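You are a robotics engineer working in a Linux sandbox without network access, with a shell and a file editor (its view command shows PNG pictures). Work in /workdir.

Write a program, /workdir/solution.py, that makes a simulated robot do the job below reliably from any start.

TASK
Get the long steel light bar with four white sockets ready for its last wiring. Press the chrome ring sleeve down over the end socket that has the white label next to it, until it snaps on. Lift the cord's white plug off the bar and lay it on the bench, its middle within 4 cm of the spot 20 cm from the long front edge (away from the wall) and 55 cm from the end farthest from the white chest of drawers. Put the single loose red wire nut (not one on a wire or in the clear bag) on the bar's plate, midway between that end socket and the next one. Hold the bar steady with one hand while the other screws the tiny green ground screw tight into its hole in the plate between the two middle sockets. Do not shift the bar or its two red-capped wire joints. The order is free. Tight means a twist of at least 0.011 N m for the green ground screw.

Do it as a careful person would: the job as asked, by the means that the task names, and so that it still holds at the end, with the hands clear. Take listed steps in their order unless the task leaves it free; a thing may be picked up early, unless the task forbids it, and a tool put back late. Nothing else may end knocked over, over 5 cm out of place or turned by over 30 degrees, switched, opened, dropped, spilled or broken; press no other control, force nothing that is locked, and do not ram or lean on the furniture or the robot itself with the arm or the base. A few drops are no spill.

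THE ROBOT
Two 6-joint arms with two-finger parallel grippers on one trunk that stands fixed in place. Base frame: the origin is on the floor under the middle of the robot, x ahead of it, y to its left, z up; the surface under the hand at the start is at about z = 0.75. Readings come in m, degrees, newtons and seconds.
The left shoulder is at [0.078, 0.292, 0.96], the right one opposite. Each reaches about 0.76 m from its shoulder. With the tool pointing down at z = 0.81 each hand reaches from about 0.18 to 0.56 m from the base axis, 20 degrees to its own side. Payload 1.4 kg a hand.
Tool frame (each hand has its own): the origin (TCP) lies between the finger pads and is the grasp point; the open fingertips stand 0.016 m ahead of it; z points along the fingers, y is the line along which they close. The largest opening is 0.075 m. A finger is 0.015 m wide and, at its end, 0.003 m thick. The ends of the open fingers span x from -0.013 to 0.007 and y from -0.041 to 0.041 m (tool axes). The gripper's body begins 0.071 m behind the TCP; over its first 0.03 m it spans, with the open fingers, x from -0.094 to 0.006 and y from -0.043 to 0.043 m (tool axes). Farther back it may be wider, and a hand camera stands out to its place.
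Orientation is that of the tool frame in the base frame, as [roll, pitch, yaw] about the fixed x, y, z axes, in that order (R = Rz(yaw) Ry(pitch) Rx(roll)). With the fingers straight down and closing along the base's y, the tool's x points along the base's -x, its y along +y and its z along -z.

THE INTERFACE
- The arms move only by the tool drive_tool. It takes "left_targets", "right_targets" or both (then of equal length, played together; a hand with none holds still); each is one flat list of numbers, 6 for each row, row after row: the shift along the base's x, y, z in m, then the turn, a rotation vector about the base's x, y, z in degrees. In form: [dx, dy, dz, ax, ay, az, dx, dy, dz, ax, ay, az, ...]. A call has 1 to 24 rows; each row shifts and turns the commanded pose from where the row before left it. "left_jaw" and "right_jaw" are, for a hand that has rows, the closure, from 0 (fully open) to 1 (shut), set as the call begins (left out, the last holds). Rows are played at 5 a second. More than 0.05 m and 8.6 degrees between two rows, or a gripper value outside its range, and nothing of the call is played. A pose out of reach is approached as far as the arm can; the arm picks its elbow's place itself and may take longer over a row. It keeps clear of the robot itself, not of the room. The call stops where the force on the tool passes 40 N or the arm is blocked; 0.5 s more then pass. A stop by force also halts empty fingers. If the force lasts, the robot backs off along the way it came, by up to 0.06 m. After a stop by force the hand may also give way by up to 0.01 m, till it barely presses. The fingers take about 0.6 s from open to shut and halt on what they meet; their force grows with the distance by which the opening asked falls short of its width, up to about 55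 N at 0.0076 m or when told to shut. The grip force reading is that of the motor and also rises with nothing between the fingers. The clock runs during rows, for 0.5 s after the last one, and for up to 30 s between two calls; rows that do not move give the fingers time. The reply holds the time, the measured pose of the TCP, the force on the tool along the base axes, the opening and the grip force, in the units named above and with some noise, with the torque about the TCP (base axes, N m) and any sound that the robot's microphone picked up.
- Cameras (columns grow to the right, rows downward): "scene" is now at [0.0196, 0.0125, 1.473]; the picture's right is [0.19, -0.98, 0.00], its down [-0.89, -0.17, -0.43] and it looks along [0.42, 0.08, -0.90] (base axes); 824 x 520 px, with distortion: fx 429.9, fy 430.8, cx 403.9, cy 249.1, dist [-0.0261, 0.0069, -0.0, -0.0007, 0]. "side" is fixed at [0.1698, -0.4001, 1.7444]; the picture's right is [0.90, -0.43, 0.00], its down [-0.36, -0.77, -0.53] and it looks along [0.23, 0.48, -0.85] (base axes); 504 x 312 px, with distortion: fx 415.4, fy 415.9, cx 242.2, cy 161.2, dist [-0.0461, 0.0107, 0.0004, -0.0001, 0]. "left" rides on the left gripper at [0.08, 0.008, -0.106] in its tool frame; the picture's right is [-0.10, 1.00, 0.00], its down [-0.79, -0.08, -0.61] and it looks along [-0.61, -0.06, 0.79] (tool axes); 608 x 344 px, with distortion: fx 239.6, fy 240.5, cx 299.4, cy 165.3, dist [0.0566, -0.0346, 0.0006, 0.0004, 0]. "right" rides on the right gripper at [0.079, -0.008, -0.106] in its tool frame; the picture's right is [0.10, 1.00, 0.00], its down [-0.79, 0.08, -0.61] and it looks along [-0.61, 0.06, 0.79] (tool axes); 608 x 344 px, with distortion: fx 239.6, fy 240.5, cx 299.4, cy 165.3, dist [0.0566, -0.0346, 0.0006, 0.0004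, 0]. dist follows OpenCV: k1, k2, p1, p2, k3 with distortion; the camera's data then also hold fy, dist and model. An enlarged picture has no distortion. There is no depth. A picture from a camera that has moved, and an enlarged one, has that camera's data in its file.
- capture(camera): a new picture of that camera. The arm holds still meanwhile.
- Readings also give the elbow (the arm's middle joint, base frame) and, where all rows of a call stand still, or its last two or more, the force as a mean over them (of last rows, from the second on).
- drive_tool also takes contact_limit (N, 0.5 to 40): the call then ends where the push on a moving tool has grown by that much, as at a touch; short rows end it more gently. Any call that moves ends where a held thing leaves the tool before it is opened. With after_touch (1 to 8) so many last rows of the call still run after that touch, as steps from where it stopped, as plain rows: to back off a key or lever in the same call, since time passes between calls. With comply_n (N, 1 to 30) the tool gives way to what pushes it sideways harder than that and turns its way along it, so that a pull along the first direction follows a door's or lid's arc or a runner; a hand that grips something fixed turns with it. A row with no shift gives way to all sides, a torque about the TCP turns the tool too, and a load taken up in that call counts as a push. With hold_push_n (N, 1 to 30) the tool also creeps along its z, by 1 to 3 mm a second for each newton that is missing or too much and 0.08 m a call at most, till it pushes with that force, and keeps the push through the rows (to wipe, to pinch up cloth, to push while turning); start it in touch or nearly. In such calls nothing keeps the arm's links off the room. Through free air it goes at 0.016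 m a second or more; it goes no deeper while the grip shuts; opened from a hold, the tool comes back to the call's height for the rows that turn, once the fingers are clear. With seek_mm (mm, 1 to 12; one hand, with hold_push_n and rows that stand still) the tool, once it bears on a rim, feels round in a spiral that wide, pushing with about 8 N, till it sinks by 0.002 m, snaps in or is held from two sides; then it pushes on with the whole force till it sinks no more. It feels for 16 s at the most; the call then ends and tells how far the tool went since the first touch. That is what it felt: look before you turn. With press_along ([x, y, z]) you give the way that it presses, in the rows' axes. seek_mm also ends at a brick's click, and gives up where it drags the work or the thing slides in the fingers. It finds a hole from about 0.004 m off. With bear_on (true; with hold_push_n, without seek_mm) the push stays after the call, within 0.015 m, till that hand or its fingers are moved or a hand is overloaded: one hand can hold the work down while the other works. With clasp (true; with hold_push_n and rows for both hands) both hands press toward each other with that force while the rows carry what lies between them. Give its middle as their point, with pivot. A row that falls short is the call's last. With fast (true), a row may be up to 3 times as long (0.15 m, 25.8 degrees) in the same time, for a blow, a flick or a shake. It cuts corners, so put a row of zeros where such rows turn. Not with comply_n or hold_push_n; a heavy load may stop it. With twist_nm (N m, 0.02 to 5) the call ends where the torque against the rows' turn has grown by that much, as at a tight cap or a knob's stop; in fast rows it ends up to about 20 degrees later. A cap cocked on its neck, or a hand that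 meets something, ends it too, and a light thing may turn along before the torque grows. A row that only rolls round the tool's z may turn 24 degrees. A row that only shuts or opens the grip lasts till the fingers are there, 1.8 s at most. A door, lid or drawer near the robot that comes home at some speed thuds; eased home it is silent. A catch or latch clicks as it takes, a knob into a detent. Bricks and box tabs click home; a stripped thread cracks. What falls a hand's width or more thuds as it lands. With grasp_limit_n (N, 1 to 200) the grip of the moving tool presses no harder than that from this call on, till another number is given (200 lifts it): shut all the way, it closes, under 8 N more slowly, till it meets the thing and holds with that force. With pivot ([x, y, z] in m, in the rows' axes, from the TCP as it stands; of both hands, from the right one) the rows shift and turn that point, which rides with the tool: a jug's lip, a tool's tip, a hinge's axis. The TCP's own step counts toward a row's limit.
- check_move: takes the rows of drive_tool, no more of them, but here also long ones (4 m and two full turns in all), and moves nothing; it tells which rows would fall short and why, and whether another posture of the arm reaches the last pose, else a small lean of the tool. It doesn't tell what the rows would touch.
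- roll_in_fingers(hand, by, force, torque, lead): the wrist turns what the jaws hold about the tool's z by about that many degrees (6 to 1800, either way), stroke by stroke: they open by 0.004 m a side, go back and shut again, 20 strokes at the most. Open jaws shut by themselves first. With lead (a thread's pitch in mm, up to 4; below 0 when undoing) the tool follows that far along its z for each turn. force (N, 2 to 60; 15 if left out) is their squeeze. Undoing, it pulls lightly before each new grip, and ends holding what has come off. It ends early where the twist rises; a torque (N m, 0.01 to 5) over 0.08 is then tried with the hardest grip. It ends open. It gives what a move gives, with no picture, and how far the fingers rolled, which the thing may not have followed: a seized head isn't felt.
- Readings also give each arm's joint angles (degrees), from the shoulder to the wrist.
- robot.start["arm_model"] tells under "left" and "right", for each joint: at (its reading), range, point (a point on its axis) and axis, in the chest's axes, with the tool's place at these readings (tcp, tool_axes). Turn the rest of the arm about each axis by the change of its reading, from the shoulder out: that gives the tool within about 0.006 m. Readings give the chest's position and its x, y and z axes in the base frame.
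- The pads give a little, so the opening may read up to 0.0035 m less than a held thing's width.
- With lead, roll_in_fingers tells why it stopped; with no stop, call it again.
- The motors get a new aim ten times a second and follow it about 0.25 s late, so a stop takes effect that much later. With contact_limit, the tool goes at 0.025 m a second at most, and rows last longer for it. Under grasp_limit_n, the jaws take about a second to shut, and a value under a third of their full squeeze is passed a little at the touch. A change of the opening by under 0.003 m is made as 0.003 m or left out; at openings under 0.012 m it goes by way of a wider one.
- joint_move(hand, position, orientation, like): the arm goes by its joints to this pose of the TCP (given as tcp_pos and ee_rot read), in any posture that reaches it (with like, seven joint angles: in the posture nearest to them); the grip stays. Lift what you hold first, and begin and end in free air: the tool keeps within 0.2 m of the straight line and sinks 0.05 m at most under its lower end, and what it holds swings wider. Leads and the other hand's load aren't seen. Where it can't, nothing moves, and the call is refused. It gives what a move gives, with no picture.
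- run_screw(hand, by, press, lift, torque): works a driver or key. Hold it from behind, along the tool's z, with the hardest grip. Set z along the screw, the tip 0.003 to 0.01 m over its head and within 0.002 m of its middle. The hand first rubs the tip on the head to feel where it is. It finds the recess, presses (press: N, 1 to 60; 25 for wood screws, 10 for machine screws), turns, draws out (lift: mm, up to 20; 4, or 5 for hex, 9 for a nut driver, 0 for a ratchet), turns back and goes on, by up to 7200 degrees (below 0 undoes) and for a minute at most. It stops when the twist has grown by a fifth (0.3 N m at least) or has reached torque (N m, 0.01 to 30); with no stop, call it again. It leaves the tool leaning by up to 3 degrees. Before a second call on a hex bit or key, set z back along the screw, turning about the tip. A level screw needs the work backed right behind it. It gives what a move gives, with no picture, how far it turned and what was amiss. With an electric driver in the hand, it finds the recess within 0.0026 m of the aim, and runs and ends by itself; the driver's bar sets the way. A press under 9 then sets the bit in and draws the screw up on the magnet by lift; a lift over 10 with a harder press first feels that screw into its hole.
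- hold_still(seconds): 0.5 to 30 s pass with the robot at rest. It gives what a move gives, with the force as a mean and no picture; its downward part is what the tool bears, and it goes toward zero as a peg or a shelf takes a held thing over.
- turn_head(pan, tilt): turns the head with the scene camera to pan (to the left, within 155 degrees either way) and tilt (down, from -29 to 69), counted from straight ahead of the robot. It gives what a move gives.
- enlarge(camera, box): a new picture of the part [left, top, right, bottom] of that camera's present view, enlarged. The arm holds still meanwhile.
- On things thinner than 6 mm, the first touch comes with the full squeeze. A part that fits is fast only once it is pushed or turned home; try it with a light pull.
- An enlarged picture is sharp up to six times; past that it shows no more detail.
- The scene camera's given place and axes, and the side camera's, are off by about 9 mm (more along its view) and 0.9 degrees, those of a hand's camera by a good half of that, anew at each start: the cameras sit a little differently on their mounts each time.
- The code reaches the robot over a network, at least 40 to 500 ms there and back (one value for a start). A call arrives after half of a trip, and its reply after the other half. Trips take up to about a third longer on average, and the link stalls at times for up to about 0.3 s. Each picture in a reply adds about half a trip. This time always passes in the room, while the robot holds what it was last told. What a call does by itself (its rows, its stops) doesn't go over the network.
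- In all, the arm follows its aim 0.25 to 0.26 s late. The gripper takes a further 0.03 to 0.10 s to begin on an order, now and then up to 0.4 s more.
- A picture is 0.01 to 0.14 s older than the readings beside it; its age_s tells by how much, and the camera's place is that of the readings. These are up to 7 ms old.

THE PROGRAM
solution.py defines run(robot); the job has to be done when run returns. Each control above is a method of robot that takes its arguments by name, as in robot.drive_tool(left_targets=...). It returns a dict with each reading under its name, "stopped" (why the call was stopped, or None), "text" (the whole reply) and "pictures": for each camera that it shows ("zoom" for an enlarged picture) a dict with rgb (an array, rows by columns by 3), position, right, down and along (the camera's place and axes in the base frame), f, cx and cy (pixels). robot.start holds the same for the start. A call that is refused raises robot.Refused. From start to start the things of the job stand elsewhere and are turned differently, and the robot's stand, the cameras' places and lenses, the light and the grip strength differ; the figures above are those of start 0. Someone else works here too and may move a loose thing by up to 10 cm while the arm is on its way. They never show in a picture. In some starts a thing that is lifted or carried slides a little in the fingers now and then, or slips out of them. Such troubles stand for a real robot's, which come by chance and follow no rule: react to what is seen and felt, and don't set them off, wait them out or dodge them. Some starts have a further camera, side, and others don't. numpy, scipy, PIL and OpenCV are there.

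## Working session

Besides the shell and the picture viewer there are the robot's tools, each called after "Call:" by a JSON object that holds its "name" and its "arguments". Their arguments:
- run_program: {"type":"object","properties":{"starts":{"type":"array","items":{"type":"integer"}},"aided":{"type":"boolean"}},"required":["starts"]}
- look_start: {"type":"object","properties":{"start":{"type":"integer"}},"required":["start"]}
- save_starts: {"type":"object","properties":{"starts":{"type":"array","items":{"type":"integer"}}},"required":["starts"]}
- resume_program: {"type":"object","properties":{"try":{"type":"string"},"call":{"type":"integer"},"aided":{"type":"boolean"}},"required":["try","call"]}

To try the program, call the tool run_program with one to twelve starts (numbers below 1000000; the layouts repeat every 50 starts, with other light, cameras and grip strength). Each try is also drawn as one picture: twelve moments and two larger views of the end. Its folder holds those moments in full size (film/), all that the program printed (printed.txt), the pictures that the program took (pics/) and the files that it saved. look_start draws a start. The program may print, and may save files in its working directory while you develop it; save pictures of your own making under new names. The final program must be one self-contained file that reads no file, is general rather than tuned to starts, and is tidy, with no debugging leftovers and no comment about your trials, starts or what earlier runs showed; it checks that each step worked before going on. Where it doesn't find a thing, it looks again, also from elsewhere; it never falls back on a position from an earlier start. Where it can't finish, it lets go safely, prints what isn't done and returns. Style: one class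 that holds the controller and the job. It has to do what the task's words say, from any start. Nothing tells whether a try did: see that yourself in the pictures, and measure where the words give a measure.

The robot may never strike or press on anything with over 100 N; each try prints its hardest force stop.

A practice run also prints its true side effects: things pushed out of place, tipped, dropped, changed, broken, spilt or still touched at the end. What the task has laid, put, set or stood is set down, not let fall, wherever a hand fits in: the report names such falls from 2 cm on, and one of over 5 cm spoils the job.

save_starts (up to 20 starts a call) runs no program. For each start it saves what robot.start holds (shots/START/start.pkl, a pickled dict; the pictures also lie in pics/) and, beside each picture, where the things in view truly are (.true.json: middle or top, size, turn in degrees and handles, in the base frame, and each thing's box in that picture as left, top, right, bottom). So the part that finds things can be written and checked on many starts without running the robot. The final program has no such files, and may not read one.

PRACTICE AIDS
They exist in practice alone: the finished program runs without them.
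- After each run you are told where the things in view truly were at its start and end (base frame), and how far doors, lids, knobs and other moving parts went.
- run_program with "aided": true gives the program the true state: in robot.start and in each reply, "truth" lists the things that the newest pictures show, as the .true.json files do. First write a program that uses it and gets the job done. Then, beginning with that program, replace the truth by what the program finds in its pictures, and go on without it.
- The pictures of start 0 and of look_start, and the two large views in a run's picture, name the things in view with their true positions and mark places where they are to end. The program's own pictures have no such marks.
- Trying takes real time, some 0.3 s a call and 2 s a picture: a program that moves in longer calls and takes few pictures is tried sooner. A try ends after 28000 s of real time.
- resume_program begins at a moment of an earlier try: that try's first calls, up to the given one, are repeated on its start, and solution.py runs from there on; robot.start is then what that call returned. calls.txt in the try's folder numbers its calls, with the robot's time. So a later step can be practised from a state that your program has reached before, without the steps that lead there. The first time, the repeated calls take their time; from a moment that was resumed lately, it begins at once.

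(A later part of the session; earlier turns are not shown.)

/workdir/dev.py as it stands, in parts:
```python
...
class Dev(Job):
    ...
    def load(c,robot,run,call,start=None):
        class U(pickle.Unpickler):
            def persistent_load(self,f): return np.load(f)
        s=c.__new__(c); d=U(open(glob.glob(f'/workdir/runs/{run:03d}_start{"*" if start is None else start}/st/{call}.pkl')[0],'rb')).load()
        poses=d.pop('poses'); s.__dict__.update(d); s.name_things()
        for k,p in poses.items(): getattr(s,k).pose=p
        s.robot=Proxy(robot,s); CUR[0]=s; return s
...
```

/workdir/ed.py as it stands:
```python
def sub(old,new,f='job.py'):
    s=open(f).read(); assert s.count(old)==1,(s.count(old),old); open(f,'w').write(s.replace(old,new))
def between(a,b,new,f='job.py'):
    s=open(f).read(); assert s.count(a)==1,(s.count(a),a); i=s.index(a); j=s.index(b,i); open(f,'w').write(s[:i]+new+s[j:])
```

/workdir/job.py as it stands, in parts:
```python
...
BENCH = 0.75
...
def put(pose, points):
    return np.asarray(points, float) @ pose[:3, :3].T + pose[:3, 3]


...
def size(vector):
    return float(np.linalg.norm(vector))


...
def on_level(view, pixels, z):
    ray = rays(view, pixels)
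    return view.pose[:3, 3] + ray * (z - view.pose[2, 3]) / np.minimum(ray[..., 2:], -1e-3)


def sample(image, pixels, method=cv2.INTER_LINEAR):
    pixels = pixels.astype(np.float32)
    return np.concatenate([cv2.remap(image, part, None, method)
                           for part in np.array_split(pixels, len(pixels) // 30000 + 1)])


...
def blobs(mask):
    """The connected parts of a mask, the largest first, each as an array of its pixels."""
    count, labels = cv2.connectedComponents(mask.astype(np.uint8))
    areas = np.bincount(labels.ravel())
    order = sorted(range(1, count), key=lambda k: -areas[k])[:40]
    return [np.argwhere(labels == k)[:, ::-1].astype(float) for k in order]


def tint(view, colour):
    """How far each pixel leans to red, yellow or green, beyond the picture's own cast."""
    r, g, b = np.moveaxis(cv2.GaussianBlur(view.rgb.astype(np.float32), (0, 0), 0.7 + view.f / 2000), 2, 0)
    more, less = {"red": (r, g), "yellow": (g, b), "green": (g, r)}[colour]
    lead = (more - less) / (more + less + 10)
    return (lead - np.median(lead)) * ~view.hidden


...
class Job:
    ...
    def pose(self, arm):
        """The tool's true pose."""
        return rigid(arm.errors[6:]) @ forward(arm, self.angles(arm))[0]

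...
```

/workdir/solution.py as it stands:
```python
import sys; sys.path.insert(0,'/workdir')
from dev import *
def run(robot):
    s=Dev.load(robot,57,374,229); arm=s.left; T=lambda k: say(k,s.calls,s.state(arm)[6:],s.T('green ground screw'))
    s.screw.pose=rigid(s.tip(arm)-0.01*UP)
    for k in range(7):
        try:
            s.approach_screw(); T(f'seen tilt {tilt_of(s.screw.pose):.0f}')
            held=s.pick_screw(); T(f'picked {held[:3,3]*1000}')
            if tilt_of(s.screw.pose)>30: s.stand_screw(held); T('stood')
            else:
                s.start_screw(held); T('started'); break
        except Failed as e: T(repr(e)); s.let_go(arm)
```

```bash
cd /workdir; python3 - <<'EOF'
import pickle,numpy as np,cv2,glob
from job import *
for n in (180,189,197):
    v,bar=pickle.load(open(f'runs/058_start229/d{n}_speck.pkl','rb'))
    g=tint(v,'green'); blue = v.rgb[..., 2] > 1.15 * v.rgb[..., 1]
    for p in blobs((g>0.08)&~blue):
        place=on_level(v,p.mean(0),BENCH+.0045); print(n,len(p),p.mean(0).round(),(put(np.linalg.inv(bar),place)*1000).round(),round(float(sample(g,p[None]).max()),2),v.rgb[int(p[0,1]),int(p[0,0])])
EOF
sed -n '/^def tint/,/^def level_grid/p' job.py
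```

```text
180 11 [314.  94.] [-313.  135.    4.] 0.09 [ 88 100 114]
180 3 [298.  92.] [-336.  140.    4.] 0.09 [74 82 94]
180 3 [322.  96.] [-300.  130.    4.] 0.1 [ 88 101 116]
180 1 [307.  88.] [-324.  147.    5.] 0.08 [43 51 58]
180 1 [271.  92.] [-377.  145.    4.] 0.09 [40 46 51]
180 1 [273.  93.] [-374.  143.    5.] 0.08 [33 40 46]
180 1 [322.  93.] [-300.  135.    5.] 0.08 [125 136 152]
180 1 [270.  94.] [-378.  142.    4.] 0.08 [35 41 46]
180 1 [285.  95.] [-355.  137.    4.] 0.08 [59 67 76]
180 1 [318.  96.] [-306.  130.    4.] 0.09 [ 92 105 120]
189 5 [319. 231.] [-305.  131.    4.] 0.09 [104 115 128]
189 5 [323. 231.] [-299.  131.    4.] 0.1 [120 132 143]
189 4 [314. 231.] [-312.  133.    4.] 0.09 [ 94 106 118]
189 3 [293. 229.] [-344.  139.    4.] 0.09 [55 65 73]
189 2 [302. 229.] [-330.  138.    4.] 0.1 [49 61 70]
189 1 [294. 224.] [-343.  149.    5.] 0.09 [39 45 50]
189 1 [301. 224.] [-333.  148.    4.] 0.08 [40 47 54]
189 1 [271. 228.] [-377.  145.    4.] 0.08 [38 45 50]
189 1 [267. 233.] [-382.  136.    4.] 0.08 [28 34 39]
197 4 [314. 231.] [-311.  133.    4.] 0.08 [106 116 127]
197 3 [319. 230.] [-305.  133.    4.] 0.08 [ 98 108 122]
197 3 [323. 232.] [-298.  129.    5.] 0.09 [ 94 105 119]
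197 3 [273. 233.] [-374.  136.    4.] 0.09 [28 34 39]
197 2 [304. 230.] [-326.  136.    4.] 0.09 [68 79 89]
197 1 [266. 224.] [-386.  154.    4.] 0.08 [31 37 40]
197 1 [274. 224.] [-374.  153.    5.] 0.08 [31 37 41]
197 1 [300. 229.] [-333.  138.    5.] 0.09 [71 79 90]
197 1 [299. 232.] [-334.  133.    4.] 0.08 [70 79 90]
197 1 [303. 232.] [-328.  132.    4.] 0.08 [ 92 100 112]
197 1 [318. 232.] [-306.  130.    4.] 0.08 [ 91 102 117]
197 1 [321. 233.] [-301.  127.    4.] 0.08 [111 121 135]
def tint(view, colour):
    """How far each pixel leans to red, yellow or green, beyond the picture's own cast."""
    r, g, b = np.moveaxis(cv2.GaussianBlur(view.rgb.astype(np.float32), (0, 0), 0.7 + view.f / 2000), 2, 0)
    more, less = {"red": (r, g), "yellow": (g, b), "green": (g, r)}[colour]
    lead = (more - less) / (more + less + 10)
    return (lead - np.median(lead)) * ~view.hidden


def flattened(view, image, grid):
    """The image as it falls on a level grid; zero where the camera doesn't see."""
    pixels = project(view, grid)
    return sample(image, pixels) * visible(view, pixels)


def peaks(score, count, apart):
    """The indices of the highest points of a map that lie some way apart."""
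    tops = np.argwhere(score >= cv2.dilate(score, np.ones((2 * apart + 1,) * 2)))
    return [tuple(top) for top in tops[np.argsort(-score[tuple(tops.T)])[:count]]]


def best_fit(view, outline_of, poses, spread, random, count, slack):
    """Fits a thing's outline from each of these poses and gives the fit that matches most."""
    best = None
    for pose in poses:
        result = fit(view, outline_of(pose, view), pose[:3, 3], spread, random, count, slack)
        if best is None or result.matched > best.matched:
            best, best.pose = result, result.motion @ pose
    return best


def find_sleeve(view, near, reach, random):
    """The sleeve's pose on the bench, or None."""
    grid = level_grid(near, (reach + 0.04,) * 2, 1.5 * MM, BENCH + SLEEVE_HEIGHT)
    rings = ring_response(view, grid, [SLEEVE_RADIUS - 0.4 * MM])
    poses = [rigid(grid[top] - SLEEVE_HEIGHT * UP) for top in peaks(rings, 3, 10)]
    best = best_fit(view, sleeve_outline, poses, np.diag([2, 2, 2, 10, 10, 0]) * MM, random, 2000, 1.5)
    return best.pose if best.matched > 70 and best.share > 0.44 else None


def find_plug(view, near, reach, random):
    """The pose of the plug, found by its two brass prongs, or None."""
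    yellow = tint(view, "yellow")
    grid = level_grid(near, (reach + 0.03,) * 2, MM, BENCH + PLUG_MIDDLE + 1.5 * MM)
    flat = flattened(view, np.clip(yellow, -0.02, 0.15), grid).astype(np.float32)
    offsets, yaws, scores = np.dstack(np.meshgrid(*[np.arange(-26.0, 27)] * 2)), np.arange(0, 360, 10), []
    for yaw in yaws:
        x, y = np.moveaxis(offsets @ about_z(yaw)[:2, :2], 2, 0)
        strips = [np.exp(-((y - at) / 1.5) ** 2) * (abs(x - 18) < 7) for at in (-6.35, 6.35, 0)]
        one, other, gap, body = (cv2.filter2D(flat, -1, strip / strip.sum())
                                 for strip in strips + [(abs(x + 2) < 8) & (abs(y) < 9)])
        scores.append(np.minimum(one, other) - 0.5 * gap - 0.5 * abs(body))
    scores = np.array(scores)
    poses = []
    for top in peaks(scores.max(0), 3, 8):
        yaw, middle = yaws[scores[(slice(None), *top)].argmax()], grid[top] - 1.5 * MM * UP
        poses += [rigid(middle, about_z(yaw)), rigid(middle + 35 * MM * level(yaw), about_z(yaw + 180))]
    view.tint = 10 * yellow
    best = best_fit(view, plug_outline, poses, np.diag([3, 3, 1, 40, 40, 130]) * MM, random, 3000, 1.5)
    del view.tint
    return best.pose if scores.max() > 0.015 and best.matched > 45 and best.share > 0.4 else None


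def find_cord(view, bar, along):
    """The point where the white cord passes this place along the bar, in front of the sockets, or None."""
    x, y = np.meshgrid(np.arange(-12, 13) * MM, np.arange(-55, -8, 0.5) * MM)
    bright, best = np.log(view.rgb.astype(np.float32).mean(2) + 4), (0.08, None)
    for slope in np.arange(-0.4, 0.41, 0.05):
        pixels = project(view, put(bar, np.dstack([along + x, y + slope * x, np.full_like(x, 4.5 * MM)])))
        across = np.median(sample(bright, pixels), axis=1)
        ridge = np.minimum(across[7:-15], across[15:-7]) - np.maximum(across[:-22], across[22:])
        ridge = np.convolve(ridge, np.ones(3) / 3, "same") * visible(view, pixels)[11:-11].all(1)
        if ridge.max() > best[0]:
            best = ridge.max(), put(bar, [along, y[11 + ridge.argmax(), 0], PLATE])
    return best[1]


def strongest_line(score, grid, headings):
    """The level line along which a map's score adds up highest: its normal, its offset and that sum."""
    lines = []
    for normal in map(level, headings):
        offsets = (grid @ normal).ravel()
        sums = np.convolve(np.bincount(((offsets - offsets.min()) / (3 * MM)).astype(int), score.ravel()), [1, 2, 1], "same")
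        lines.append((normal, offsets.min() + (sums.argmax() + 0.5) * 3 * MM, sums.max() / 4))
    return max(lines, key=lambda line: line[2])


def find_spot(views):
    """The plug's spot, from the white band along the bench's front and from its left end, or None."""
    def brighter(grid, *shifts):
        """By how much the views show each grid point brighter than all its neighbours at these shifts."""
        total = 0
        for view in views:
            grey = view.rgb.astype(np.float32).mean(2) + 4
            here, *beside = (flattened(view, grey, grid + shift) for shift in (0, *shifts))
            lead = np.log(np.maximum(here, 1) / np.maximum(np.max(beside, 0), 1))
            total = total + np.clip(lead - 0.1, 0, 0.4) * np.all(beside, 0)
        return total

    grid, ahead, left = level_grid((0.15, 0), (0.15, 1.2), 3 * MM, BENCH), level(0), level(90)
    inward, front, band = strongest_line(brighter(grid, 16 * MM * ahead, -16 * MM * ahead), grid, np.arange(-8, 8, 0.2))
    grid = level_grid((front + 0.5, 0.75), (0.22, 0.25), 3 * MM, BENCH)
    leftward, end, step = strongest_line(brighter(grid - 4 * MM * left, 8 * MM * left), grid, [heading(inward) + 90])
    if band < 20 or step < 12:
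        return None
    return (front - 6 * MM + SPOT_FROM_FRONT) * inward + (end - SPOT_FROM_LEFT_END) * leftward + BENCH * UP


def find_nuts(view, favour):
    """The red things of a wire nut's size and shape, the likeliest first; an upright fit gets this head start."""
    red, found = tint(view, "red"), []
    for patch in blobs(red > 0.2):
        left, top = np.maximum(patch.min(0).astype(int) - 20, 0)
        mask = np.zeros((np.ptp(patch, axis=0).astype(int) + 41)[::-1], np.uint8)
        cv2.fillConvexPoly(mask, cv2.convexHull((patch - [left, top]).astype(np.int32)), 1)
        aim = np.argwhere(mask).mean(0)[::-1] + [left, top]
        lying = [about_z(yaw) @ spin([0, np.radians(95), 0]) for yaw in range(0, 360, 15)]
        options = []
        for turn, z in [(np.eye(3), NUT_HEIGHT / 2)] + [(turn, NUT_RADIUS - MM) for turn in lying]:
            pose = rigid(on_level(view, aim, BENCH + z), turn)
            moments = cv2.moments(nut_hull(pose, view))
            shift = aim - np.array([moments["m10"], moments["m01"]]) / max(moments["m00"], 1e-6)
            pose = rigid(on_level(view, aim + shift, BENCH + z), turn)
            model = cv2.fillConvexPoly(0 * mask, (16 * (nut_hull(pose, view) - [left, top])).astype(np.int32), 1, 8, 4)
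            options.append(Record(pose=pose, share=(model & mask).sum() / (model | mask).sum()))
        found.append(max(options, key=lambda option: option.share + favour * upright(option.pose)))
    return sorted((nut for nut in found if nut.share > 0.5), key=lambda nut: -nut.share)


def find_screw(view, near, reach, _):
    """The rough pose of the top of the green screw, from the greenest speck of its size, or None."""
    green, best = tint(view, "green"), (0, None)
    blue = view.rgb[..., 2] > 1.15 * view.rgb[..., 1]
    for patch in blobs((green > 0.08) & ~blue):
        place = on_level(view, patch.mean(0), BENCH + 4.5 * MM)
        across = np.sqrt(len(patch)) * size(place - view.pose[:3, 3]) / view.f
        strength = sample(green, patch[None]).max()
        if 3 * MM < across < 13 * MM and size((place - near)[:2]) < reach and strength > best[0]:
            best = strength, rigid(place + 1.5 * MM * UP)
    return best[1]


def fit_screw(view, near, turns, wobble, random):
    """The pose of the screw's top in a close picture, or None. It is turned about like one of these turns."""
    green = tint(view, "green")
    marks = np.argwhere((green > max(0.03, 0.3 * np.percentile(green, 99.5))) & ~view.hidden)[:, ::-1]
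    if len(marks) < 30:
        return None
    view.tint = 30 * green
    ray = rays(view, np.median(marks, 0))
    ray /= size(ray)
    middle = view.pose[:3, 3] + ray * (size(near - view.pose[:3, 3]) + MM)
    spread = np.diag([0.8 * MM, 0.8 * MM, 0.8 * MM, wobble, wobble, 0.2])
    spread[:3, :3] += 1.5 * MM * np.outer(ray, ray)
    poses = [rigid(middle - turn @ SCREW_HEAD, turn) for turn in turns]
    best = best_fit(view, screw_outline, poses, spread, random, max(800, 12000 // len(poses)), 1.3)
    if len(poses) > 3:
        best = best_fit(view, screw_outline, [best.pose], spread, random, 3000, 1.3)
    return best.pose if best.share > 0.33 and best.matched > 28 else None


def pad_corner(view, guess, inward):
    """The pixel of a dark fingertip's inner corner in front of a plain, bright ground, or None."""
    grey = cv2.resize(view.rgb.astype(np.float32).mean(2), None, fx=3, fy=3, interpolation=cv2.INTER_CUBIC)
    column, row = np.meshgrid(np.arange(grey.shape[1]), np.arange(grey.shape[0]))
    window = (np.abs(column - 3 * guess[0]) < 0.33 * view.f) & (np.abs(row - 3 * guess[1]) < 0.33 * view.f)
    dark, bright = np.percentile(grey[window], [1, 60])
    _, labels = cv2.connectedComponents(((grey < (dark + bright) / 2) & window).astype(np.uint8))
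    foot = labels[row[window].max()]
    if bright < dark + 40 or not foot.any():
        return None
    finger = labels == np.bincount(foot[foot > 0]).argmax()
    corner = np.argmax(np.where(finger, 0.8 * inward * column - row, -np.inf))
    x, y = column.flat[corner], row.flat[corner]
    ground = (np.hypot(column - x, row - y) < 0.09 * view.f) & (row < y - 0.02 * view.f)
    if not ground.any() or grey[ground].min() < dark + 0.7 * (bright - dark):
        return None
    return (np.array([x, y]) + 0.5) / 3 - 0.5


def gripper_hulls(width):
    """Corner points of the two fingers and of the gripper's body."""
    finger = np.array([(6, 0, 16), (-8, 0, 16), (6, 4, 16), (-8, 4, 16), (-39, 0, -21), (-59, 0, -47),
                       (6, 9, -15), (6, 18, -32), (6, 24, -64), (6, 0, -64), (-59, 24, -64)]) * MM
    body = np.array([(x, y, z) for x in (-94, 6) for y in (-43, 43) for z in (-68, -80)]) * MM
    return [(finger + [0, width / 2, 0]) * [1, side, 1] for side in (-1, 1)] + [body]


class Job:
    def __init__(self, robot):
        self.robot = robot
        self.now = dict(robot.start)
        self.random = np.random.default_rng(0)
        self.left, self.right = self.model_arm("left"), self.model_arm("right")
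        self.bar = self.overview = self.head = self.gaze = self.spot = None
        self.other_nuts = []
        self.plate_error = 0.0
        self.name_things()

    def name_things(self):
        """The loose things, each with the hand that takes it, its finder and its last known pose."""
        self.plug = Record(name="plug", arm=self.left, find=find_plug, zoom=2, pose=None)
        self.screw = Record(name="ground screw", arm=self.left, find=find_screw, zoom=2.5, pose=None)
        self.sleeve = Record(name="sleeve", arm=self.right, find=find_sleeve, zoom=2, pose=None)
        self.nut = Record(name="wire nut", arm=self.right, find=self.find_nut, zoom=2, pose=None)

    # ------------------------------------------------------------ the arms

    def model_arm(self, name):
        """An arm's kinematics and camera mount. Its errors are six joint offsets and a shift."""
        model = self.now["arm_model"][name]
        chest = rigid(self.now["chest position"], np.transpose(self.now["chest axes"]))
        axes = np.array(model["axis"])[JOINTS] @ chest[:3, :3].T
        home = chest @ rigid(model["tcp"], np.transpose(model["tool_axes"]))
        home[:3, :3] = Rotation.from_matrix(home[:3, :3]).as_matrix()
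        whole = make_view(self.now["pictures"][name])
        lens = np.linalg.inv(home) @ whole.pose
        zero = np.radians(model["at"])[JOINTS]
        return Record(name=name, points=put(chest, model["point"])[JOINTS], zero=zero, home=home,
                      axes=axes / np.linalg.norm(axes, axis=1, keepdims=True),
                      limits=np.radians(model["range"])[JOINTS], lens=lens, mount=lens, reading=home,
                      errors=np.zeros(9), seen_at=zero, whole=whole, holds=0.0, calibrated=False,
                      doubt=np.diag(np.r_[np.radians([1.2, 0.8, 0.8, 0.8, 0.8, 3.5]), [0.012, 0.012, 0.008]] ** 2))

    def call(self, control, **arguments):
        reply = getattr(self.robot, control)(**arguments)
        self.now.update(reply)
        for arm in (self.left, self.right):
            if arm.name + "_tcp_pos" in reply:
                turn = Rotation.from_euler("xyz", reply[arm.name + "_ee_rot"], degrees=True).as_matrix()
                arm.reading = rigid(reply[arm.name + "_tcp_pos"], turn)
        return reply

    def read(self, arm, what):
        return np.array(self.now[f"{arm.name}_{what}"])

    def angles(self, arm):
        """The joint angles as they truly stand."""
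        return inverse(arm, arm.reading, np.radians(self.read(arm, "joint angles"))[JOINTS])[0] + arm.errors[:6]

    def pose(self, arm):
        """The tool's true pose."""
< truncated lines 273-833 >
...elf, held):
        """Sets a tilted screw down on the free bench: upright, or else so that the next grip can turn it up."""
        arm, yaw = self.left, 90
        place = np.r_[arm.points[0, :2], BENCH] + 0.3 * level(20)  # Here the hand can lean far either way.
        pose = tool_at(place, yaw, SCREW_LEAN)
        axis = (pose @ held)[:3, 2] - 0.1 * level(yaw) * (tilt_of(pose @ held) > 150)
        if axis @ level(yaw) > 0.3:
            turn = np.radians(-160) * UP
        else:
            turn = np.radians(min(tilt_of(pose @ held), 63)) * np.cross(axis, UP) / size(axis[:2])
        pose = motion(np.r_[0, 0, 0, turn], place) @ pose
        self.travel(arm, self.in_reach(arm, pose, 0.035))
        self.settle(arm, self.in_reach(arm, pose, 0.012), 3 * MM, 3 * MM)
        self.touch_down(arm)
        self.nudge(arm, 5 * MM)
        self.release(arm, 0.02)
        self.screw.pose = rigid(put(self.pose(arm), held[:3, 3]))

    def turn_screw(self, point, yaw, **options):
        """Turns the left hand about the upright through a point that rides with it, to this yaw on the bar."""
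        pose = self.pose(self.left)
        turn = wrap(yaw + heading(self.bar[:3, 0]) - yaw_of(pose))
        angles = np.radians(np.linspace(0, turn, int(abs(turn) / 5) + 2)[1:])
        goals = [motion(np.r_[0, 0, 0, 0, 0, angle], put(pose, point)) @ pose for angle in angles]
        return self.move(self.left, *goals, step=0.02, rest=2, **options)

    def thread_holds(self):
        """Pulls the screw lightly and straight up: a thread that has caught keeps the hand down."""
        arm, start = self.left, self.tip(self.left)[2]
        pose, jacobian = forward(arm, self.angles(arm))
        one_newton = np.r_[UP, np.cross(pose[:3, :3] @ PINCH, UP)]
        give = jacobian @ (jacobian.T @ one_newton / JOINT_STIFFNESS)
        for _ in range(7):
            self.play(arm, [give / 6] * 6 + [STILL] * 2)
            if self.tip(arm)[2] > start + 3 * MM:
                return False
            if self.read(arm, "ft_force")[2] < -4.2:
                break
        self.play(arm, [-give / 3] * 10 + [STILL] * 2)
        return True

    def set_on_hole(self, point, offset):
        """Stands the screw's tip on the plate so that it covers the hole as the hand's camera sees it."""
        arm, hole = self.left, put(self.bar, GROUND_HOLE) + offset

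        def sighted(height):
            """The point at this height over the plate that lies in line with the hole."""
            sight = put(self.pose(arm), arm.mount[:3, 3]) - hole
            return hole + height * sight / sight[2]

        for tries in range(5):
            if tries:
                self.rise(arm, 4 * MM)
            for height in (3.5 * MM, 0.8 * MM):
                self.locate(arm)
                self.lower(arm, point, sighted(self.plate_error) + height * UP, 0.6 * MM, 0.5 * MM)
            self.touch_down(arm)
            self.locate(arm)
            place = put(self.pose(arm), point)
            self.plate_error = np.clip(place[2] - hole[2], -3 * MM, 3 * MM)
            if size((place - sighted(self.plate_error))[:2]) < 1.8 * MM:
                return

    def start_screw(self, held):
        """Brings the screw to its hole and turns it there till the thread catches."""
        arm, hole, yaw = self.left, put(self.bar, GROUND_HOLE), heading(self.bar[:3, 0]) + STROKE[0]
        point, side = put(held, -SCREW_HEIGHT * UP), np.sign(self.on_bar(self.tip(arm))[1])
        self.withdraw(arm, 0.034)
        self.swing(arm, self.pinch_pose(put(self.bar, [GROUND_HOLE[0], side * 0.06, 0.032]), yaw - 25, point))
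        self.withdraw(arm, 0.036)
        self.swing(arm, self.pinch_pose(hole + 0.028 * UP, yaw, point))
        self.screw.pose = rigid(hole + 5 * MM * UP)
        self.locate(arm)
        self.move(arm, self.pinch_pose(hole + 0.016 * UP, yaw, point), step=0.006)
        for forth, aside in ((0, 0), (0, 0), (1.5, 0), (-1.5, 0), (0, 1.5), (0, -1.5)):
            held = self.screw_in_hand(held, level(yaw))
            if tilt_of(self.pinch_pose(hole, yaw) @ held) > 10:
                self.stand_screw(held)
                raise Slipped("the screw has tilted in the fingers")
            point = put(held, -SCREW_HEIGHT * UP)
            self.settle(arm, self.pinch_pose(hole + 0.009 * UP, yaw, point), 1.5 * MM, 2.5 * MM)
            self.set_on_hole(point, about_z(yaw) @ [forth, aside, 0] * MM)
            self.turn_screw(point, STROKE[1])
            if self.thread_holds():
                self.screw.pose = rigid(put(self.pose(arm), held[:3, 3]))
                return
            self.rise(arm, 5 * MM)
            self.turn_screw(point, STROKE[0])
        raise Failed("the screw's thread doesn't catch")

    def twist_screw(self, head, yaw):
        """Grips the screw's head and turns it to this yaw on the bar; tells whether its twist stopped the hand."""
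        self.grip(self.left, 30, 5 * MM, 9.5 * MM)
        point = put(np.linalg.inv(self.pose(self.left)), head) * [1, 0, 1]
        return "torque" in (self.turn_screw(point, yaw, twist_nm=0.1)["stopped"] or "")

    def tighten_screw(self):
        """Turns the screw stroke by stroke till it stops the hand, and stops it again in a fresh grip."""
        arm, misses = self.left, 0
        for _ in range(30):
            self.nudge(arm, 5 * MM)
            self.release(arm, 0.016)
            self.nudge(arm, 9 * MM)
            self.turn_screw(PINCH, STROKE[0])
            head = self.measure_head()
            self.lower(arm, PINCH, head + 2 * MM * UP, 1.5 * MM, 0.8 * MM)
            self.nudge(arm, -3 * MM)
            try:
                if self.twist_screw(head, STROKE[1]):
                    self.release(arm, 0.016)
                    if self.twist_screw(head, yaw_of(self.pose(arm)) - heading(self.bar[:3, 0]) - 19):
                        self.release(arm, 0.016)
                        return
            except Slipped:
                misses += 1
                if misses == 4:
                    raise
        raise Failed("the screw doesn't come tight")

    def screw_in(self):
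        """One round of work on the screw: stands it up, or starts it in its hole if need be and tightens it."""
        arm, hole = self.left, put(self.bar, GROUND_HOLE)
        self.approach_screw()
        held = self.pick_screw()
        if not upright(self.screw.pose):
            self.stand_screw(held)
            return False
        if size(self.screw.pose[:3, 3] - hole) > 0.012 or not self.thread_holds():
            self.start_screw(held)
        self.tighten_screw()
        self.rise(arm, 4 * MM)
        top = self.measure_screw(self.screw.pose)
        self.withdraw(arm)
        return top is not None and size(top[:3, 3] - hole) < 0.012

    def drive_screw(self):
        """Holds the bar with the right hand for as long as the left one works on the screw."""
        for arm in (self.left, self.right):
            self.ready(arm)
        self.hold_bar()
        trouble = self.attempt(self.screw_in, 6, self.left)
        if trouble:
            raise Failed(trouble)
        self.let_go(self.right)
        return True

    # ------------------------------------------------------------ the sleeve

    def measure_sleeve(self, view, *guesses):
        """The sleeve's pose near one of these guesses, or None."""
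        best = best_fit(view, sleeve_outline, guesses, np.diag([3, 3, 3, 60, 60, 0]) * MM, self.random, 6000, 1.5)
        return best.pose if best.matched > 50 and best.share > 0.45 else None

    def sleeve_on_socket(self):
        """Looks at the end socket from above; gives the pose of the sleeve if it sits round it, or None."""
        arm, seat = self.right, put(self.bar, SLEEVE_SEAT)
        above = self.in_reach(arm, tool_at(seat + 0.06 * UP, self.bearing(arm, seat), 10))
        if size(tip_of(above) - self.tip(arm)) > 0.02:
            self.travel(arm, above, OPEN)
        self.locate(arm)
        seen = self.measure_sleeve(self.look(arm, seat, 2), *(rigid(seat + height * UP) for height in (0, 0.008, 0.016)))
        return seen if seen is not None and size((seen[:3, 3] - seat)[:2]) < 9 * MM else None

    def sleeve_grasp(self, sleeve):
        """The right hand's pose round the sleeve, with a lean that also reaches over the socket."""
        tip, above = sleeve[:3, 3] + 7 * MM * UP, put(self.bar, [SOCKETS[3], 0, SOCKET_TOP + 0.02])
        places = [(place, self.bearing(self.right, place)) for place in (tip, tip + 0.05 * UP, above)]
        return tool_at(tip, places[0][1], self.least_lean(self.right, places))

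    def take_sleeve(self):
        """Shuts the fingers on the sleeve; gives its pose in the tool's frame."""
        self.grip(self.right, 35, 0.044, 0.053)
        return np.linalg.inv(self.pose(self.right)) @ self.sleeve.pose

    def sleeve_in_hand(self, held):
        """The pose of the held sleeve in the tool's frame, as it is seen now."""
        self.locate(self.right)
        guess = self.pose(self.right) @ held
        seen = self.measure_sleeve(self.look(self.right, guess[:3, 3], 2), guess)
        return held if seen is None else np.linalg.inv(self.pose(self.right)) @ seen

    def fetch_sleeve(self):
        """Carries the sleeve from the bench and slips it over the socket; gives its pose in the tool's frame."""
        arm, top = self.right, put(self.bar, [SOCKETS[3], 0, SOCKET_TOP])
        self.seek(self.sleeve)
        self.close_in(self.sleeve, self.sleeve_grasp, OPEN, (0.06, 0.012, 0))
        held = self.take_sleeve()
        turn = about_z(self.bearing(arm, top) - yaw_of(self.pose(arm)))
        beside = top + 0.06 * level(heading(self.sleeve.pose[:3, 3] - top))

        def over(place, height):
            return self.in_reach(arm, rigid(place, turn) @ np.linalg.inv(held), height)

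        self.move(arm, self.in_reach(arm, self.pose(arm), 0.025), over(beside, 0), step=0.008)
        held = self.sleeve_in_hand(held)
        for place in (beside, (beside + top) / 2, top):
            self.settle(arm, over(place, 0.017), 5 * MM, 3 * MM)
        for _ in range(3):
            held = self.sleeve_in_hand(held)
            self.settle(arm, over(top, 0.007), 1.5 * MM, 2 * MM)
            self.locate(arm)
            if self.lower(arm, held[:3, 3], top - 0.01 * UP, 2 * MM, 2 * MM)[2] < 4 * MM:
                return held
            self.rise(arm, 0.012)
        raise Failed("the sleeve doesn't go over the socket")

    def press_sleeve(self):
        """Presses the sleeve down over the socket by the label; tells whether it has snapped on."""
        arm, seat = self.right, put(self.bar, SLEEVE_SEAT)
        self.ready(arm)
        loose = None if self.sleeve.pose is None else self.sleeve_on_socket()
        if loose is None:
            held = self.fetch_sleeve()
        else:
            self.sleeve.pose = loose
            self.settle(arm, self.sleeve_grasp(loose), 1.5 * MM, 2 * MM)
            held = self.take_sleeve()
        snapped = False
        for _ in range(45):
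            miss = put(self.pose(arm), held[:3, 3]) - seat
            steer = np.clip(-0.5 * miss[:2], -MM, MM) * (miss[2] > 6 * MM)
            reply = self.play(arm, [np.r_[steer, -2 * MM, 0, 0, 0] / 4] * 4 + [STILL])
            snapped = "snap" in reply["text"]
            if snapped or reply["stopped"] or miss[2] < -6 * MM:
                break
        snapped |= "snap" in self.play(arm, [np.r_[-MM * UP, 0, 0, 0]] * 8 + [STILL])["text"]
        self.play(arm, [np.r_[2 * MM * UP, 0, 0, 0]] * 7 + [STILL])
        self.release(arm, OPEN)
        self.withdraw(arm, 0.08)
        seen = self.sleeve_on_socket()
        return snapped and seen is not None and size(seen[:3, 3] - seat) < 4 * MM

    # ------------------------------------------------------------ the wire nut

    def place_nut(self):
        """One round of work on the wire nut; tells whether it was found on its spot."""
        arm, spot = self.right, put(self.bar, NUT_SPOT)
        self.ready(arm)
        self.seek(self.nut)
        if size((self.nut.pose[:3, 3] - spot)[:2]) < 0.015:
            return True

        def grasp(nut):
            yaw = self.bearing(arm, nut[:3, 3])
            tip = np.r_[nut[:2, 3], BENCH + (0.009 if upright(nut) else 0.003)]
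            lean = self.least_lean(arm, [(tip, yaw), (spot + 0.03 * UP, self.bearing(arm, spot))])
            return tool_at(tip, yaw if upright(nut) else yaw + wrap(heading(nut[:3, 2]) - yaw, 180), lean)

        self.close_in(self.nut, grasp, 0.034, (0.06, 0.022, 0))
        self.grip(arm, 15, 6 * MM, 16 * MM)
        start, foot = self.pose(arm), np.r_[self.nut.pose[:2, 3], BENCH]
        turn = np.radians(wrap(self.bearing(arm, spot) - yaw_of(start)))
        for share, height in ((0, 0.03), (0.1, 0.026), (1, 0.025)):
            goal = motion(np.r_[share * (spot - foot), 0, 0, share * turn], foot) @ start
            self.move(arm, self.in_reach(arm, goal, height), step=0.008)
        self.nut.pose = rigid(spot + NUT_HEIGHT / 2 * UP)
        self.locate(arm)
        self.settle(arm, self.in_reach(arm, goal, 0.006), 1.5 * MM, 2 * MM)
        self.lower(arm, TIP * UP, tip_of(goal) - 0.5 * MM * UP, MM, 2 * MM)
        self.release(arm, 0.034)
        return False

    # ------------------------------------------------------------ the job

    def ready(self, arm):
        """Makes sure that this hand's camera is calibrated and that the other hand is out of its way."""
        self.park(self.right if arm is self.left else self.left)
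        if not arm.calibrated:
            self.calibrate(arm)

    def attempt(self, step, rounds, arm):
        """Repeats a hand's step till it finds its work done; gives the last trouble if it doesn't."""
        trouble = "it doesn't end up where it belongs"
        for _ in range(rounds):
            try:
                if step():
                    return None
            except (Failed, self.robot.Refused) as error:
                trouble = str(error)
                self.let_go(arm)
        return trouble

    def run(self):
        for task, step, rounds, arm in (("The light bar isn't found", self.find_the_bar, 1, self.left),
                                        ("The plug isn't laid on its spot", self.lay_plug, 7, self.left),
                                        ("The ground screw isn't screwed tight", self.drive_screw, 2, self.right),
                                        ("The sleeve isn't snapped on", self.press_sleeve, 4, self.right),
                                        ("The wire nut isn't on the plate", self.place_nut, 5, self.right)):
            trouble = self.attempt(step, rounds, arm)
            if trouble:
                print(f"{task}: {trouble}.")
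            if self.bar is None:
                print("Nothing of the job is done.")
                return
        for arm in (self.left, self.right):
            self.attempt(lambda: self.park(arm) or True, 1, arm)


def run(robot):
    Job(robot).run()
```

View /workdir/runs/058_start229/d180_speck.jpg

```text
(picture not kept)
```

```bash
cd /workdir; cat > t32.py <<'EOF'
import pickle,numpy as np,cv2,glob,random
from job import *
fs=glob.glob('runs/0[45]*/d*_speck.pkl'); random.seed(0); random.shuffle(fs); print(len(fs))
T=[];F=[]
for f in fs[:250]:
    v,bar=pickle.load(open(f,'rb'))
    g=tint(v,'green'); y=tint(v,'yellow'); blue = v.rgb[..., 2] > 1.15 * v.rgb[..., 1]
    for p in blobs((g>0.08)&~blue):
        place=on_level(v,p.mean(0),BENCH+.0045); across = np.sqrt(len(p)) * size(place - v.pose[:3, 3]) / v.f
        if not .003<across<.013: continue
        b=put(np.linalg.inv(bar),place)*1000
        k=sample(g,p[None])[0].argmax()
        row=(sample(g,p[None]).max(),sample(y,p[None])[0,k],sample(y,p[None]).mean())
        (F if b[0]<-280 and b[1]>110 else T).append(row+(b[0],b[1]))
T=np.array(T);F=np.array(F)
print(len(T),np.percentile(T[:,:3],[0,1,5,50,100],axis=0).round(3)); print(len(F),np.percentile(F[:,:3],[0,50,100],axis=0).round(3) if len(F) else '')
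print(T[np.argsort(T[:,2])[:6]].round(2))
EOF
python3 t32.py
```

```text
303
229 [[0.108 0.034 0.026]
 [0.128 0.04  0.028]
 [0.145 0.046 0.038]
 [0.211 0.066 0.047]
 [0.465 0.151 0.085]]
48 [[ 0.082 -0.101 -0.094]
 [ 0.097 -0.079 -0.072]
 [ 0.128 -0.063 -0.056]]
[[ 1.3000e-01  4.0000e-02  3.0000e-02 -3.0780e+01  3.5600e+00]
 [ 1.3000e-01  4.0000e-02  3.0000e-02 -3.0720e+01  3.8700e+00]
 [ 1.5000e-01  4.0000e-02  3.0000e-02 -2.3210e+01 -1.2330e+01]
 [ 1.6000e-01  4.0000e-02  3.0000e-02 -2.3470e+01 -1.2540e+01]
 [ 1.1000e-01  3.0000e-02  3.0000e-02 -3.5807e+02 -1.2651e+02]
 [ 2.0000e-01  5.0000e-02  4.0000e-02 -2.3840e+01 -1.2470e+01]]
```

```bash
cd /workdir; python3 - <<'EOF'
from ed import *
f='job.py'
sub('''    blue = view.rgb[..., 2] > 1.15 * view.rgb[..., 1]
    for patch in blobs((green > 0.08) & ~blue):''','''    for patch in blobs((green > 0.08) & (tint(view, "yellow") > -0.01)):''',f)
EOF
cat whole.py; cp job.py job_v8.py; cp whole.py solution.py
```

```text
import sys; sys.path.insert(0,'/workdir')
from dev import *
def run(robot):
    j=Dev(robot); j.run(); say('robot time',j.now['time_s'],'calls',j.calls)
```

Call:
{"name": "run_program", "arguments": {"starts": [1428,1530,1632,1733,1835,1936,2037,2138,2239,2341,2442,2543], "aided": true}}

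```text
start 1428: the program ran to its end; ended at 979 s after 511 calls; force stops 0; side effects: none; picture: runs/059_start1428/film.png
truly, at the start (base frame, m): fourth lampholder middle [0.529, -0.147, 0.767], turned to 0.0 degrees (shut -2.0, open 2.0); extension cord plug middle [0.506, -0.038, 0.76], turned -121.0 degrees; bench top top [0.46, -0.11, 0.75], turned -90.0 degrees; spare wire nut middle [0.382, -0.165, 0.762], turned -19.0 degrees; light bar last gap top [0.514, -0.076, 0.752], turned -84.0 degrees; vanity light bar middle [0.507, 0.069, 0.76], turned -84.0 degrees; wire nut middle [0.428, 0.068, 0.757], turned -127.0 degrees; wire nut middle [0.418, 0.044, 0.757], turned -152.0 degrees; black wire splice middle [0.437, 0.062, 0.757], turned -127.0 degrees; white wire splice middle [0.423, 0.035, 0.757], turned -152.0 degrees; split cord end middle [0.438, -0.062, 0.752], turned -90.0 degrees; extension cord middle [0.442, -0.062, 0.754]; second lampholder middle [0.499, 0.142, 0.767], turned to 0.0 degrees (shut -2.0, open 2.0); neutral cord tail middle [0.431, -0.015, 0.753]; live cord tail middle [0.447, 0.001, 0.753]; white lead middle [0.494, 0.016, 0.78]
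truly, at the end (base frame, m): fourth lampholder middle [0.528, -0.147, 0.767], turned to -0.0 degrees (shut -2.0, open 2.0); extension cord plug middle [0.306, 0.202, 0.758], turned 148.0 degrees; bench top top [0.46, -0.11, 0.75], turned -90.0 degrees; spare wire nut middle [0.517, -0.074, 0.764], turned 5.0 degrees; light bar last gap top [0.513, -0.075, 0.752], turned -84.0 degrees; vanity light bar middle [0.506, 0.07, 0.76], turned -84.0 degrees; globe bulb middle [0.473, 0.451, 0.791], turned -92.0 degrees; blister pack lid middle [0.509, 0.421, 0.812], turned -2.0 degrees; globe bulb middle [0.509, 0.391, 0.791], turned 88.0 degrees; bulb blister pack middle [0.509, 0.421, 0.771], turned -2.0 degrees; first lampholder middle [0.485, 0.286, 0.767], turned to -0.0 degrees (shut -2.0, open 2.0); plug-in lampholder middle [0.49, -0.645, 0.803], turned -90.0 degrees; outlet tester middle [0.578, -0.441, 0.763], turned -107.0 degrees; battery cap middle [0.574, -0.527, 0.759], turned 99.0 degrees; reset button middle [0.48, -0.684, 0.792], slid to -0.0 (shut 0.0, open 0.003); voltage pen middle [0.585, -0.6, 0.759], turned 99.0 degrees
truly, parts that move: fourth lampholder turns from -2 (shut) to 2 (open) degrees: 0 at the start, 0 to 0 on the way, -0 at the end; second lampholder turns from -2 (shut) to 2 (open) degrees: 0 at the start, 0 to 0 on the way, -0 at the end; first lampholder turns from -2 (shut) to 2 (open) degrees: 0 at the start, 0 to 0 on the way, -0 at the end; third lampholder turns from -2 (shut) to 2 (open) degrees: 0 at the start, 0 to 0 on the way, -0 at the end; desk lamp arm turns from 0 (shut) to 40 (open) degrees: -0 at the start, -0 to -0 on the way, -0 at the end; reset button slides from 0 (shut) to 3 (open) mm: -0 at the start, -0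 to -0 on the way, -0 at the end
< lay_plug @5-38 False 127s
< lay_plug @38-73 False 81s
< lay_plug @73-81 True 14s
< screw_in @99-409 True 719s
< drive_screw @81-414 True 749s
< press_sleeve @414-478 True 99s
< place_nut @478-504 False 44s
< place_nut @504-511 True 9s
robot time 978.7 calls 511

start 1530: the program ran to its end; ended at 1001 s after 509 calls; force stops 0; side effects: none; picture: runs/059_start1530/film.png
truly, at the start (base frame, m): fourth lampholder middle [0.529, -0.097, 0.767], turned to 0.0 degrees (shut -2.0, open 2.0); extension cord plug middle [0.506, 0.012, 0.76], turned -121.0 degrees; bench top top [0.46, -0.06, 0.75], turned -90.0 degrees; spare wire nut middle [0.291, -0.072, 0.762], turned 157.0 degrees; light bar last gap top [0.514, -0.026, 0.752], turned -84.0 degrees; vanity light bar middle [0.507, 0.12, 0.76], turned -84.0 degrees; wire nut middle [0.428, 0.118, 0.757], turned -127.0 degrees; wire nut middle [0.418, 0.095, 0.757], turned -152.0 degrees; plug-in lampholder middle [0.49, -0.595, 0.803], turned -90.0 degrees; second lampholder middle [0.499, 0.192, 0.767], turned to 0.0 degrees (shut -2.0, open 2.0); reset button middle [0.48, -0.634, 0.792], slid to -0.0 (shut 0.0, open 0.003); white lead middle [0.494, 0.066, 0.78]; black lead middle [0.501, 0.062, 0.784]; live cord tail middle [0.447, 0.051, 0.753]; neutral cord tail middle [0.431, 0.035, 0.753]; first lampholder middle [0.484, 0.336, 0.767], turned to 0.0 degrees (shut -2.0, open 2.0)
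truly, at the end (base frame, m): fourth lampholder middle [0.529, -0.098, 0.767], turned to -0.0 degrees (shut -2.0, open 2.0); extension cord plug middle [0.305, 0.249, 0.758], turned 160.0 degrees; bench top top [0.46, -0.06, 0.75], turned -90.0 degrees; spare wire nut middle [0.521, -0.026, 0.764], turned 143.0 degrees; light bar last gap top [0.514, -0.026, 0.752], turned -85.0 degrees; vanity light bar middle [0.508, 0.119, 0.76], turned -85.0 degrees; globe bulb middle [0.473, 0.501, 0.791], turned -92.0 degrees; blister pack lid middle [0.509, 0.471, 0.812], turned -2.0 degrees; globe bulb middle [0.509, 0.441, 0.791], turned 88.0 degrees; bulb blister pack middle [0.509, 0.471, 0.771], turned -2.0 degrees; first lampholder middle [0.488, 0.335, 0.767], turned to 0.0 degrees (shut -2.0, open 2.0); plug-in lampholder middle [0.49, -0.595, 0.803], turned -90.0 degrees; battery cap middle [0.575, -0.477, 0.759], turned 99.0 degrees; outlet tester middle [0.578, -0.391, 0.763], turned -107.0 degrees; voltage pen middle [0.585, -0.55, 0.759], turned 99.0 degrees; second lampholder middle [0.501, 0.191, 0.767], turned to 0.0 degrees (shut -2.0, open 2.0)
truly, parts that move: fourth lampholder turns from -2 (shut) to 2 (open) degrees: 0 at the start, 0 to 0 on the way, -0 at the end; second lampholder turns from -2 (shut) to 2 (open) degrees: 0 at the start, 0 to 0 on the way, 0 at the end; reset button slides from 0 (shut) to 3 (open) mm: -0 at the start, -0 to -0 on the way, -0 at the end; first lampholder turns from -2 (shut) to 2 (open) degrees: 0 at the start, 0 to 0 on the way, 0 at the end; power block switch turns from -12 (shut) to 12 (open) degrees: -12 at the start, -12 to -12 on the way, -12 at the end; third lampholder turns from -2 (shut) to 2 (open) degrees: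 0 at the start, 0 to 0 on the way, 0 at the end
< lay_plug @5-39 False 130s
< lay_plug @39-71 False 78s
< lay_plug @71-79 True 17s
< screw_in @98-391 True 706s
< drive_screw @79-397 True 739s
< press_sleeve @397-460 True 103s
< place_nut @460-502 False 69s
< place_nut @502-509 True 10s
robot time 1000.5 calls 509

start 1632: the program ran to its end; ended at 1081 s after 552 calls; force stops 0; side effects: none; picture: runs/059_start1632/film.png
truly, at the start (base frame, m): fourth lampholder middle [0.529, -0.147, 0.767], turned to 0.0 degrees (shut -2.0, open 2.0); extension cord plug middle [0.506, -0.038, 0.76], turned -121.0 degrees; bench top top [0.46, -0.11, 0.75], turned -90.0 degrees; spare wire nut middle [0.378, -0.081, 0.762], turned 43.0 degrees; light bar last gap top [0.514, -0.076, 0.752], turned -84.0 degrees; vanity light bar middle [0.507, 0.069, 0.76], turned -84.0 degrees; wire nut middle [0.428, 0.068, 0.757], turned -127.0 degrees; wire nut middle [0.418, 0.044, 0.757], turned -152.0 degrees; black wire splice middle [0.437, 0.062, 0.757], turned -127.0 degrees; white wire splice middle [0.423, 0.035, 0.757], turned -152.0 degrees; second lampholder middle [0.499, 0.142, 0.767], turned to 0.0 degrees (shut -2.0, open 2.0); white lead middle [0.494, 0.016, 0.78]; neutral cord tail middle [0.431, -0.015, 0.753]; live cord tail middle [0.447, 0.001, 0.753]; black lead middle [0.501, 0.012, 0.784]; first lampholder middle [0.485, 0.286, 0.767], turned to 0.0 degrees (shut -2.0, open 2.0)
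truly, at the end (base frame, m): fourth lampholder middle [0.528, -0.147, 0.767], turned to 0.0 degrees (shut -2.0, open 2.0); extension cord plug middle [0.309, 0.192, 0.758], turned 148.0 degrees; bench top top [0.46, -0.11, 0.75], turned -90.0 degrees; spare wire nut middle [0.52, -0.076, 0.764], turned 60.0 degrees; light bar last gap top [0.513, -0.076, 0.752], turned -85.0 degrees; vanity light bar middle [0.507, 0.069, 0.76], turned -85.0 degrees; globe bulb middle [0.473, 0.451, 0.791], turned -92.0 degrees; blister pack lid middle [0.509, 0.421, 0.812], turned -2.0 degrees; globe bulb middle [0.509, 0.391, 0.791], turned 88.0 degrees; bulb blister pack middle [0.509, 0.421, 0.771], turned -2.0 degrees; first lampholder middle [0.487, 0.286, 0.767], turned to -0.0 degrees (shut -2.0, open 2.0); outlet tester middle [0.578, -0.441, 0.763], turned -107.0 degrees; battery cap middle [0.574, -0.527, 0.759], turned 99.0 degrees; desk lamp swivel middle [0.676, 0.502, 1.062], turned to 0.0 degrees (shut -60.0, open 60.0); voltage pen middle [0.585, -0.6, 0.759], turned 99.0 degrees; desk lamp arm middle [0.655, 0.374, 1.119], turned to -0.0 degrees (shut 0.0, open 40.0)
truly, parts that move: fourth lampholder turns from -2 (shut) to 2 (open) degrees: 0 at the start, 0 to 0 on the way, 0 at the end; second lampholder turns from -2 (shut) to 2 (open) degrees: 0 at the start, 0 to 0 on the way, -0 at the end; first lampholder turns from -2 (shut) to 2 (open) degrees: 0 at the start, 0 to 0 on the way, -0 at the end; reset button slides from 0 (shut) to 3 (open) mm: -0 at the start, -0 to -0 on the way, -0 at the end; desk lamp swivel turns from -60 (shut) to 60 (open) degrees: 0 at the start, 0 to 0 on the way, 0 at the end; third lampholder turns from -2 (shut) to 2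 (open) degrees: 0 at the start, 0 to 0 on the way, -0 at the end; power block switch turns from -12 (shut) to 12 (open) degrees: -12 at the start, -12 to -12 on the way, -12 at the end; desk lamp arm turns from 0 (shut) to 40 (open) degrees: -0 at the start, -0 to -0 on the way, -0 at the end
< lay_plug @5-39 False 115s
< lay_plug @39-80 False 88s
< lay_plug @80-88 True 14s
< screw_in @105-438 True 733s
< drive_screw @88-444 True 768s
< press_sleeve @444-509 True 102s
< place_nut @509-544 False 50s
< place_nut @544-552 True 9s
robot time 1080.3 calls 552

start 1733: the program ran to its end; ended at 1095 s after 505 calls; force stops 0; side effects: none; picture: runs/059_start1733/film.png
truly, at the start (base frame, m): fourth lampholder middle [0.529, -0.147, 0.767], turned to 0.0 degrees (shut -2.0, open 2.0); extension cord plug middle [0.506, -0.038, 0.76], turned -121.0 degrees; bench top top [0.46, -0.11, 0.75], turned -90.0 degrees; spare wire nut middle [0.381, -0.134, 0.762], turned 31.0 degrees; light bar last gap top [0.514, -0.076, 0.752], turned -84.0 degrees; vanity light bar middle [0.507, 0.069, 0.76], turned -84.0 degrees; wire nut middle [0.428, 0.068, 0.757], turned -127.0 degrees; wire nut middle [0.418, 0.044, 0.757], turned -152.0 degrees; second lampholder middle [0.499, 0.142, 0.767], turned to 0.0 degrees (shut -2.0, open 2.0); white lead middle [0.494, 0.016, 0.78]; neutral cord tail middle [0.431, -0.015, 0.753]; live cord tail middle [0.447, 0.001, 0.753]; black lead middle [0.501, 0.012, 0.784]; third lampholder middle [0.514, -0.003, 0.767], turned to 0.0 degrees (shut -2.0, open 2.0); split cord end middle [0.438, -0.062, 0.752], turned -90.0 degrees; extension cord middle [0.442, -0.062, 0.754]
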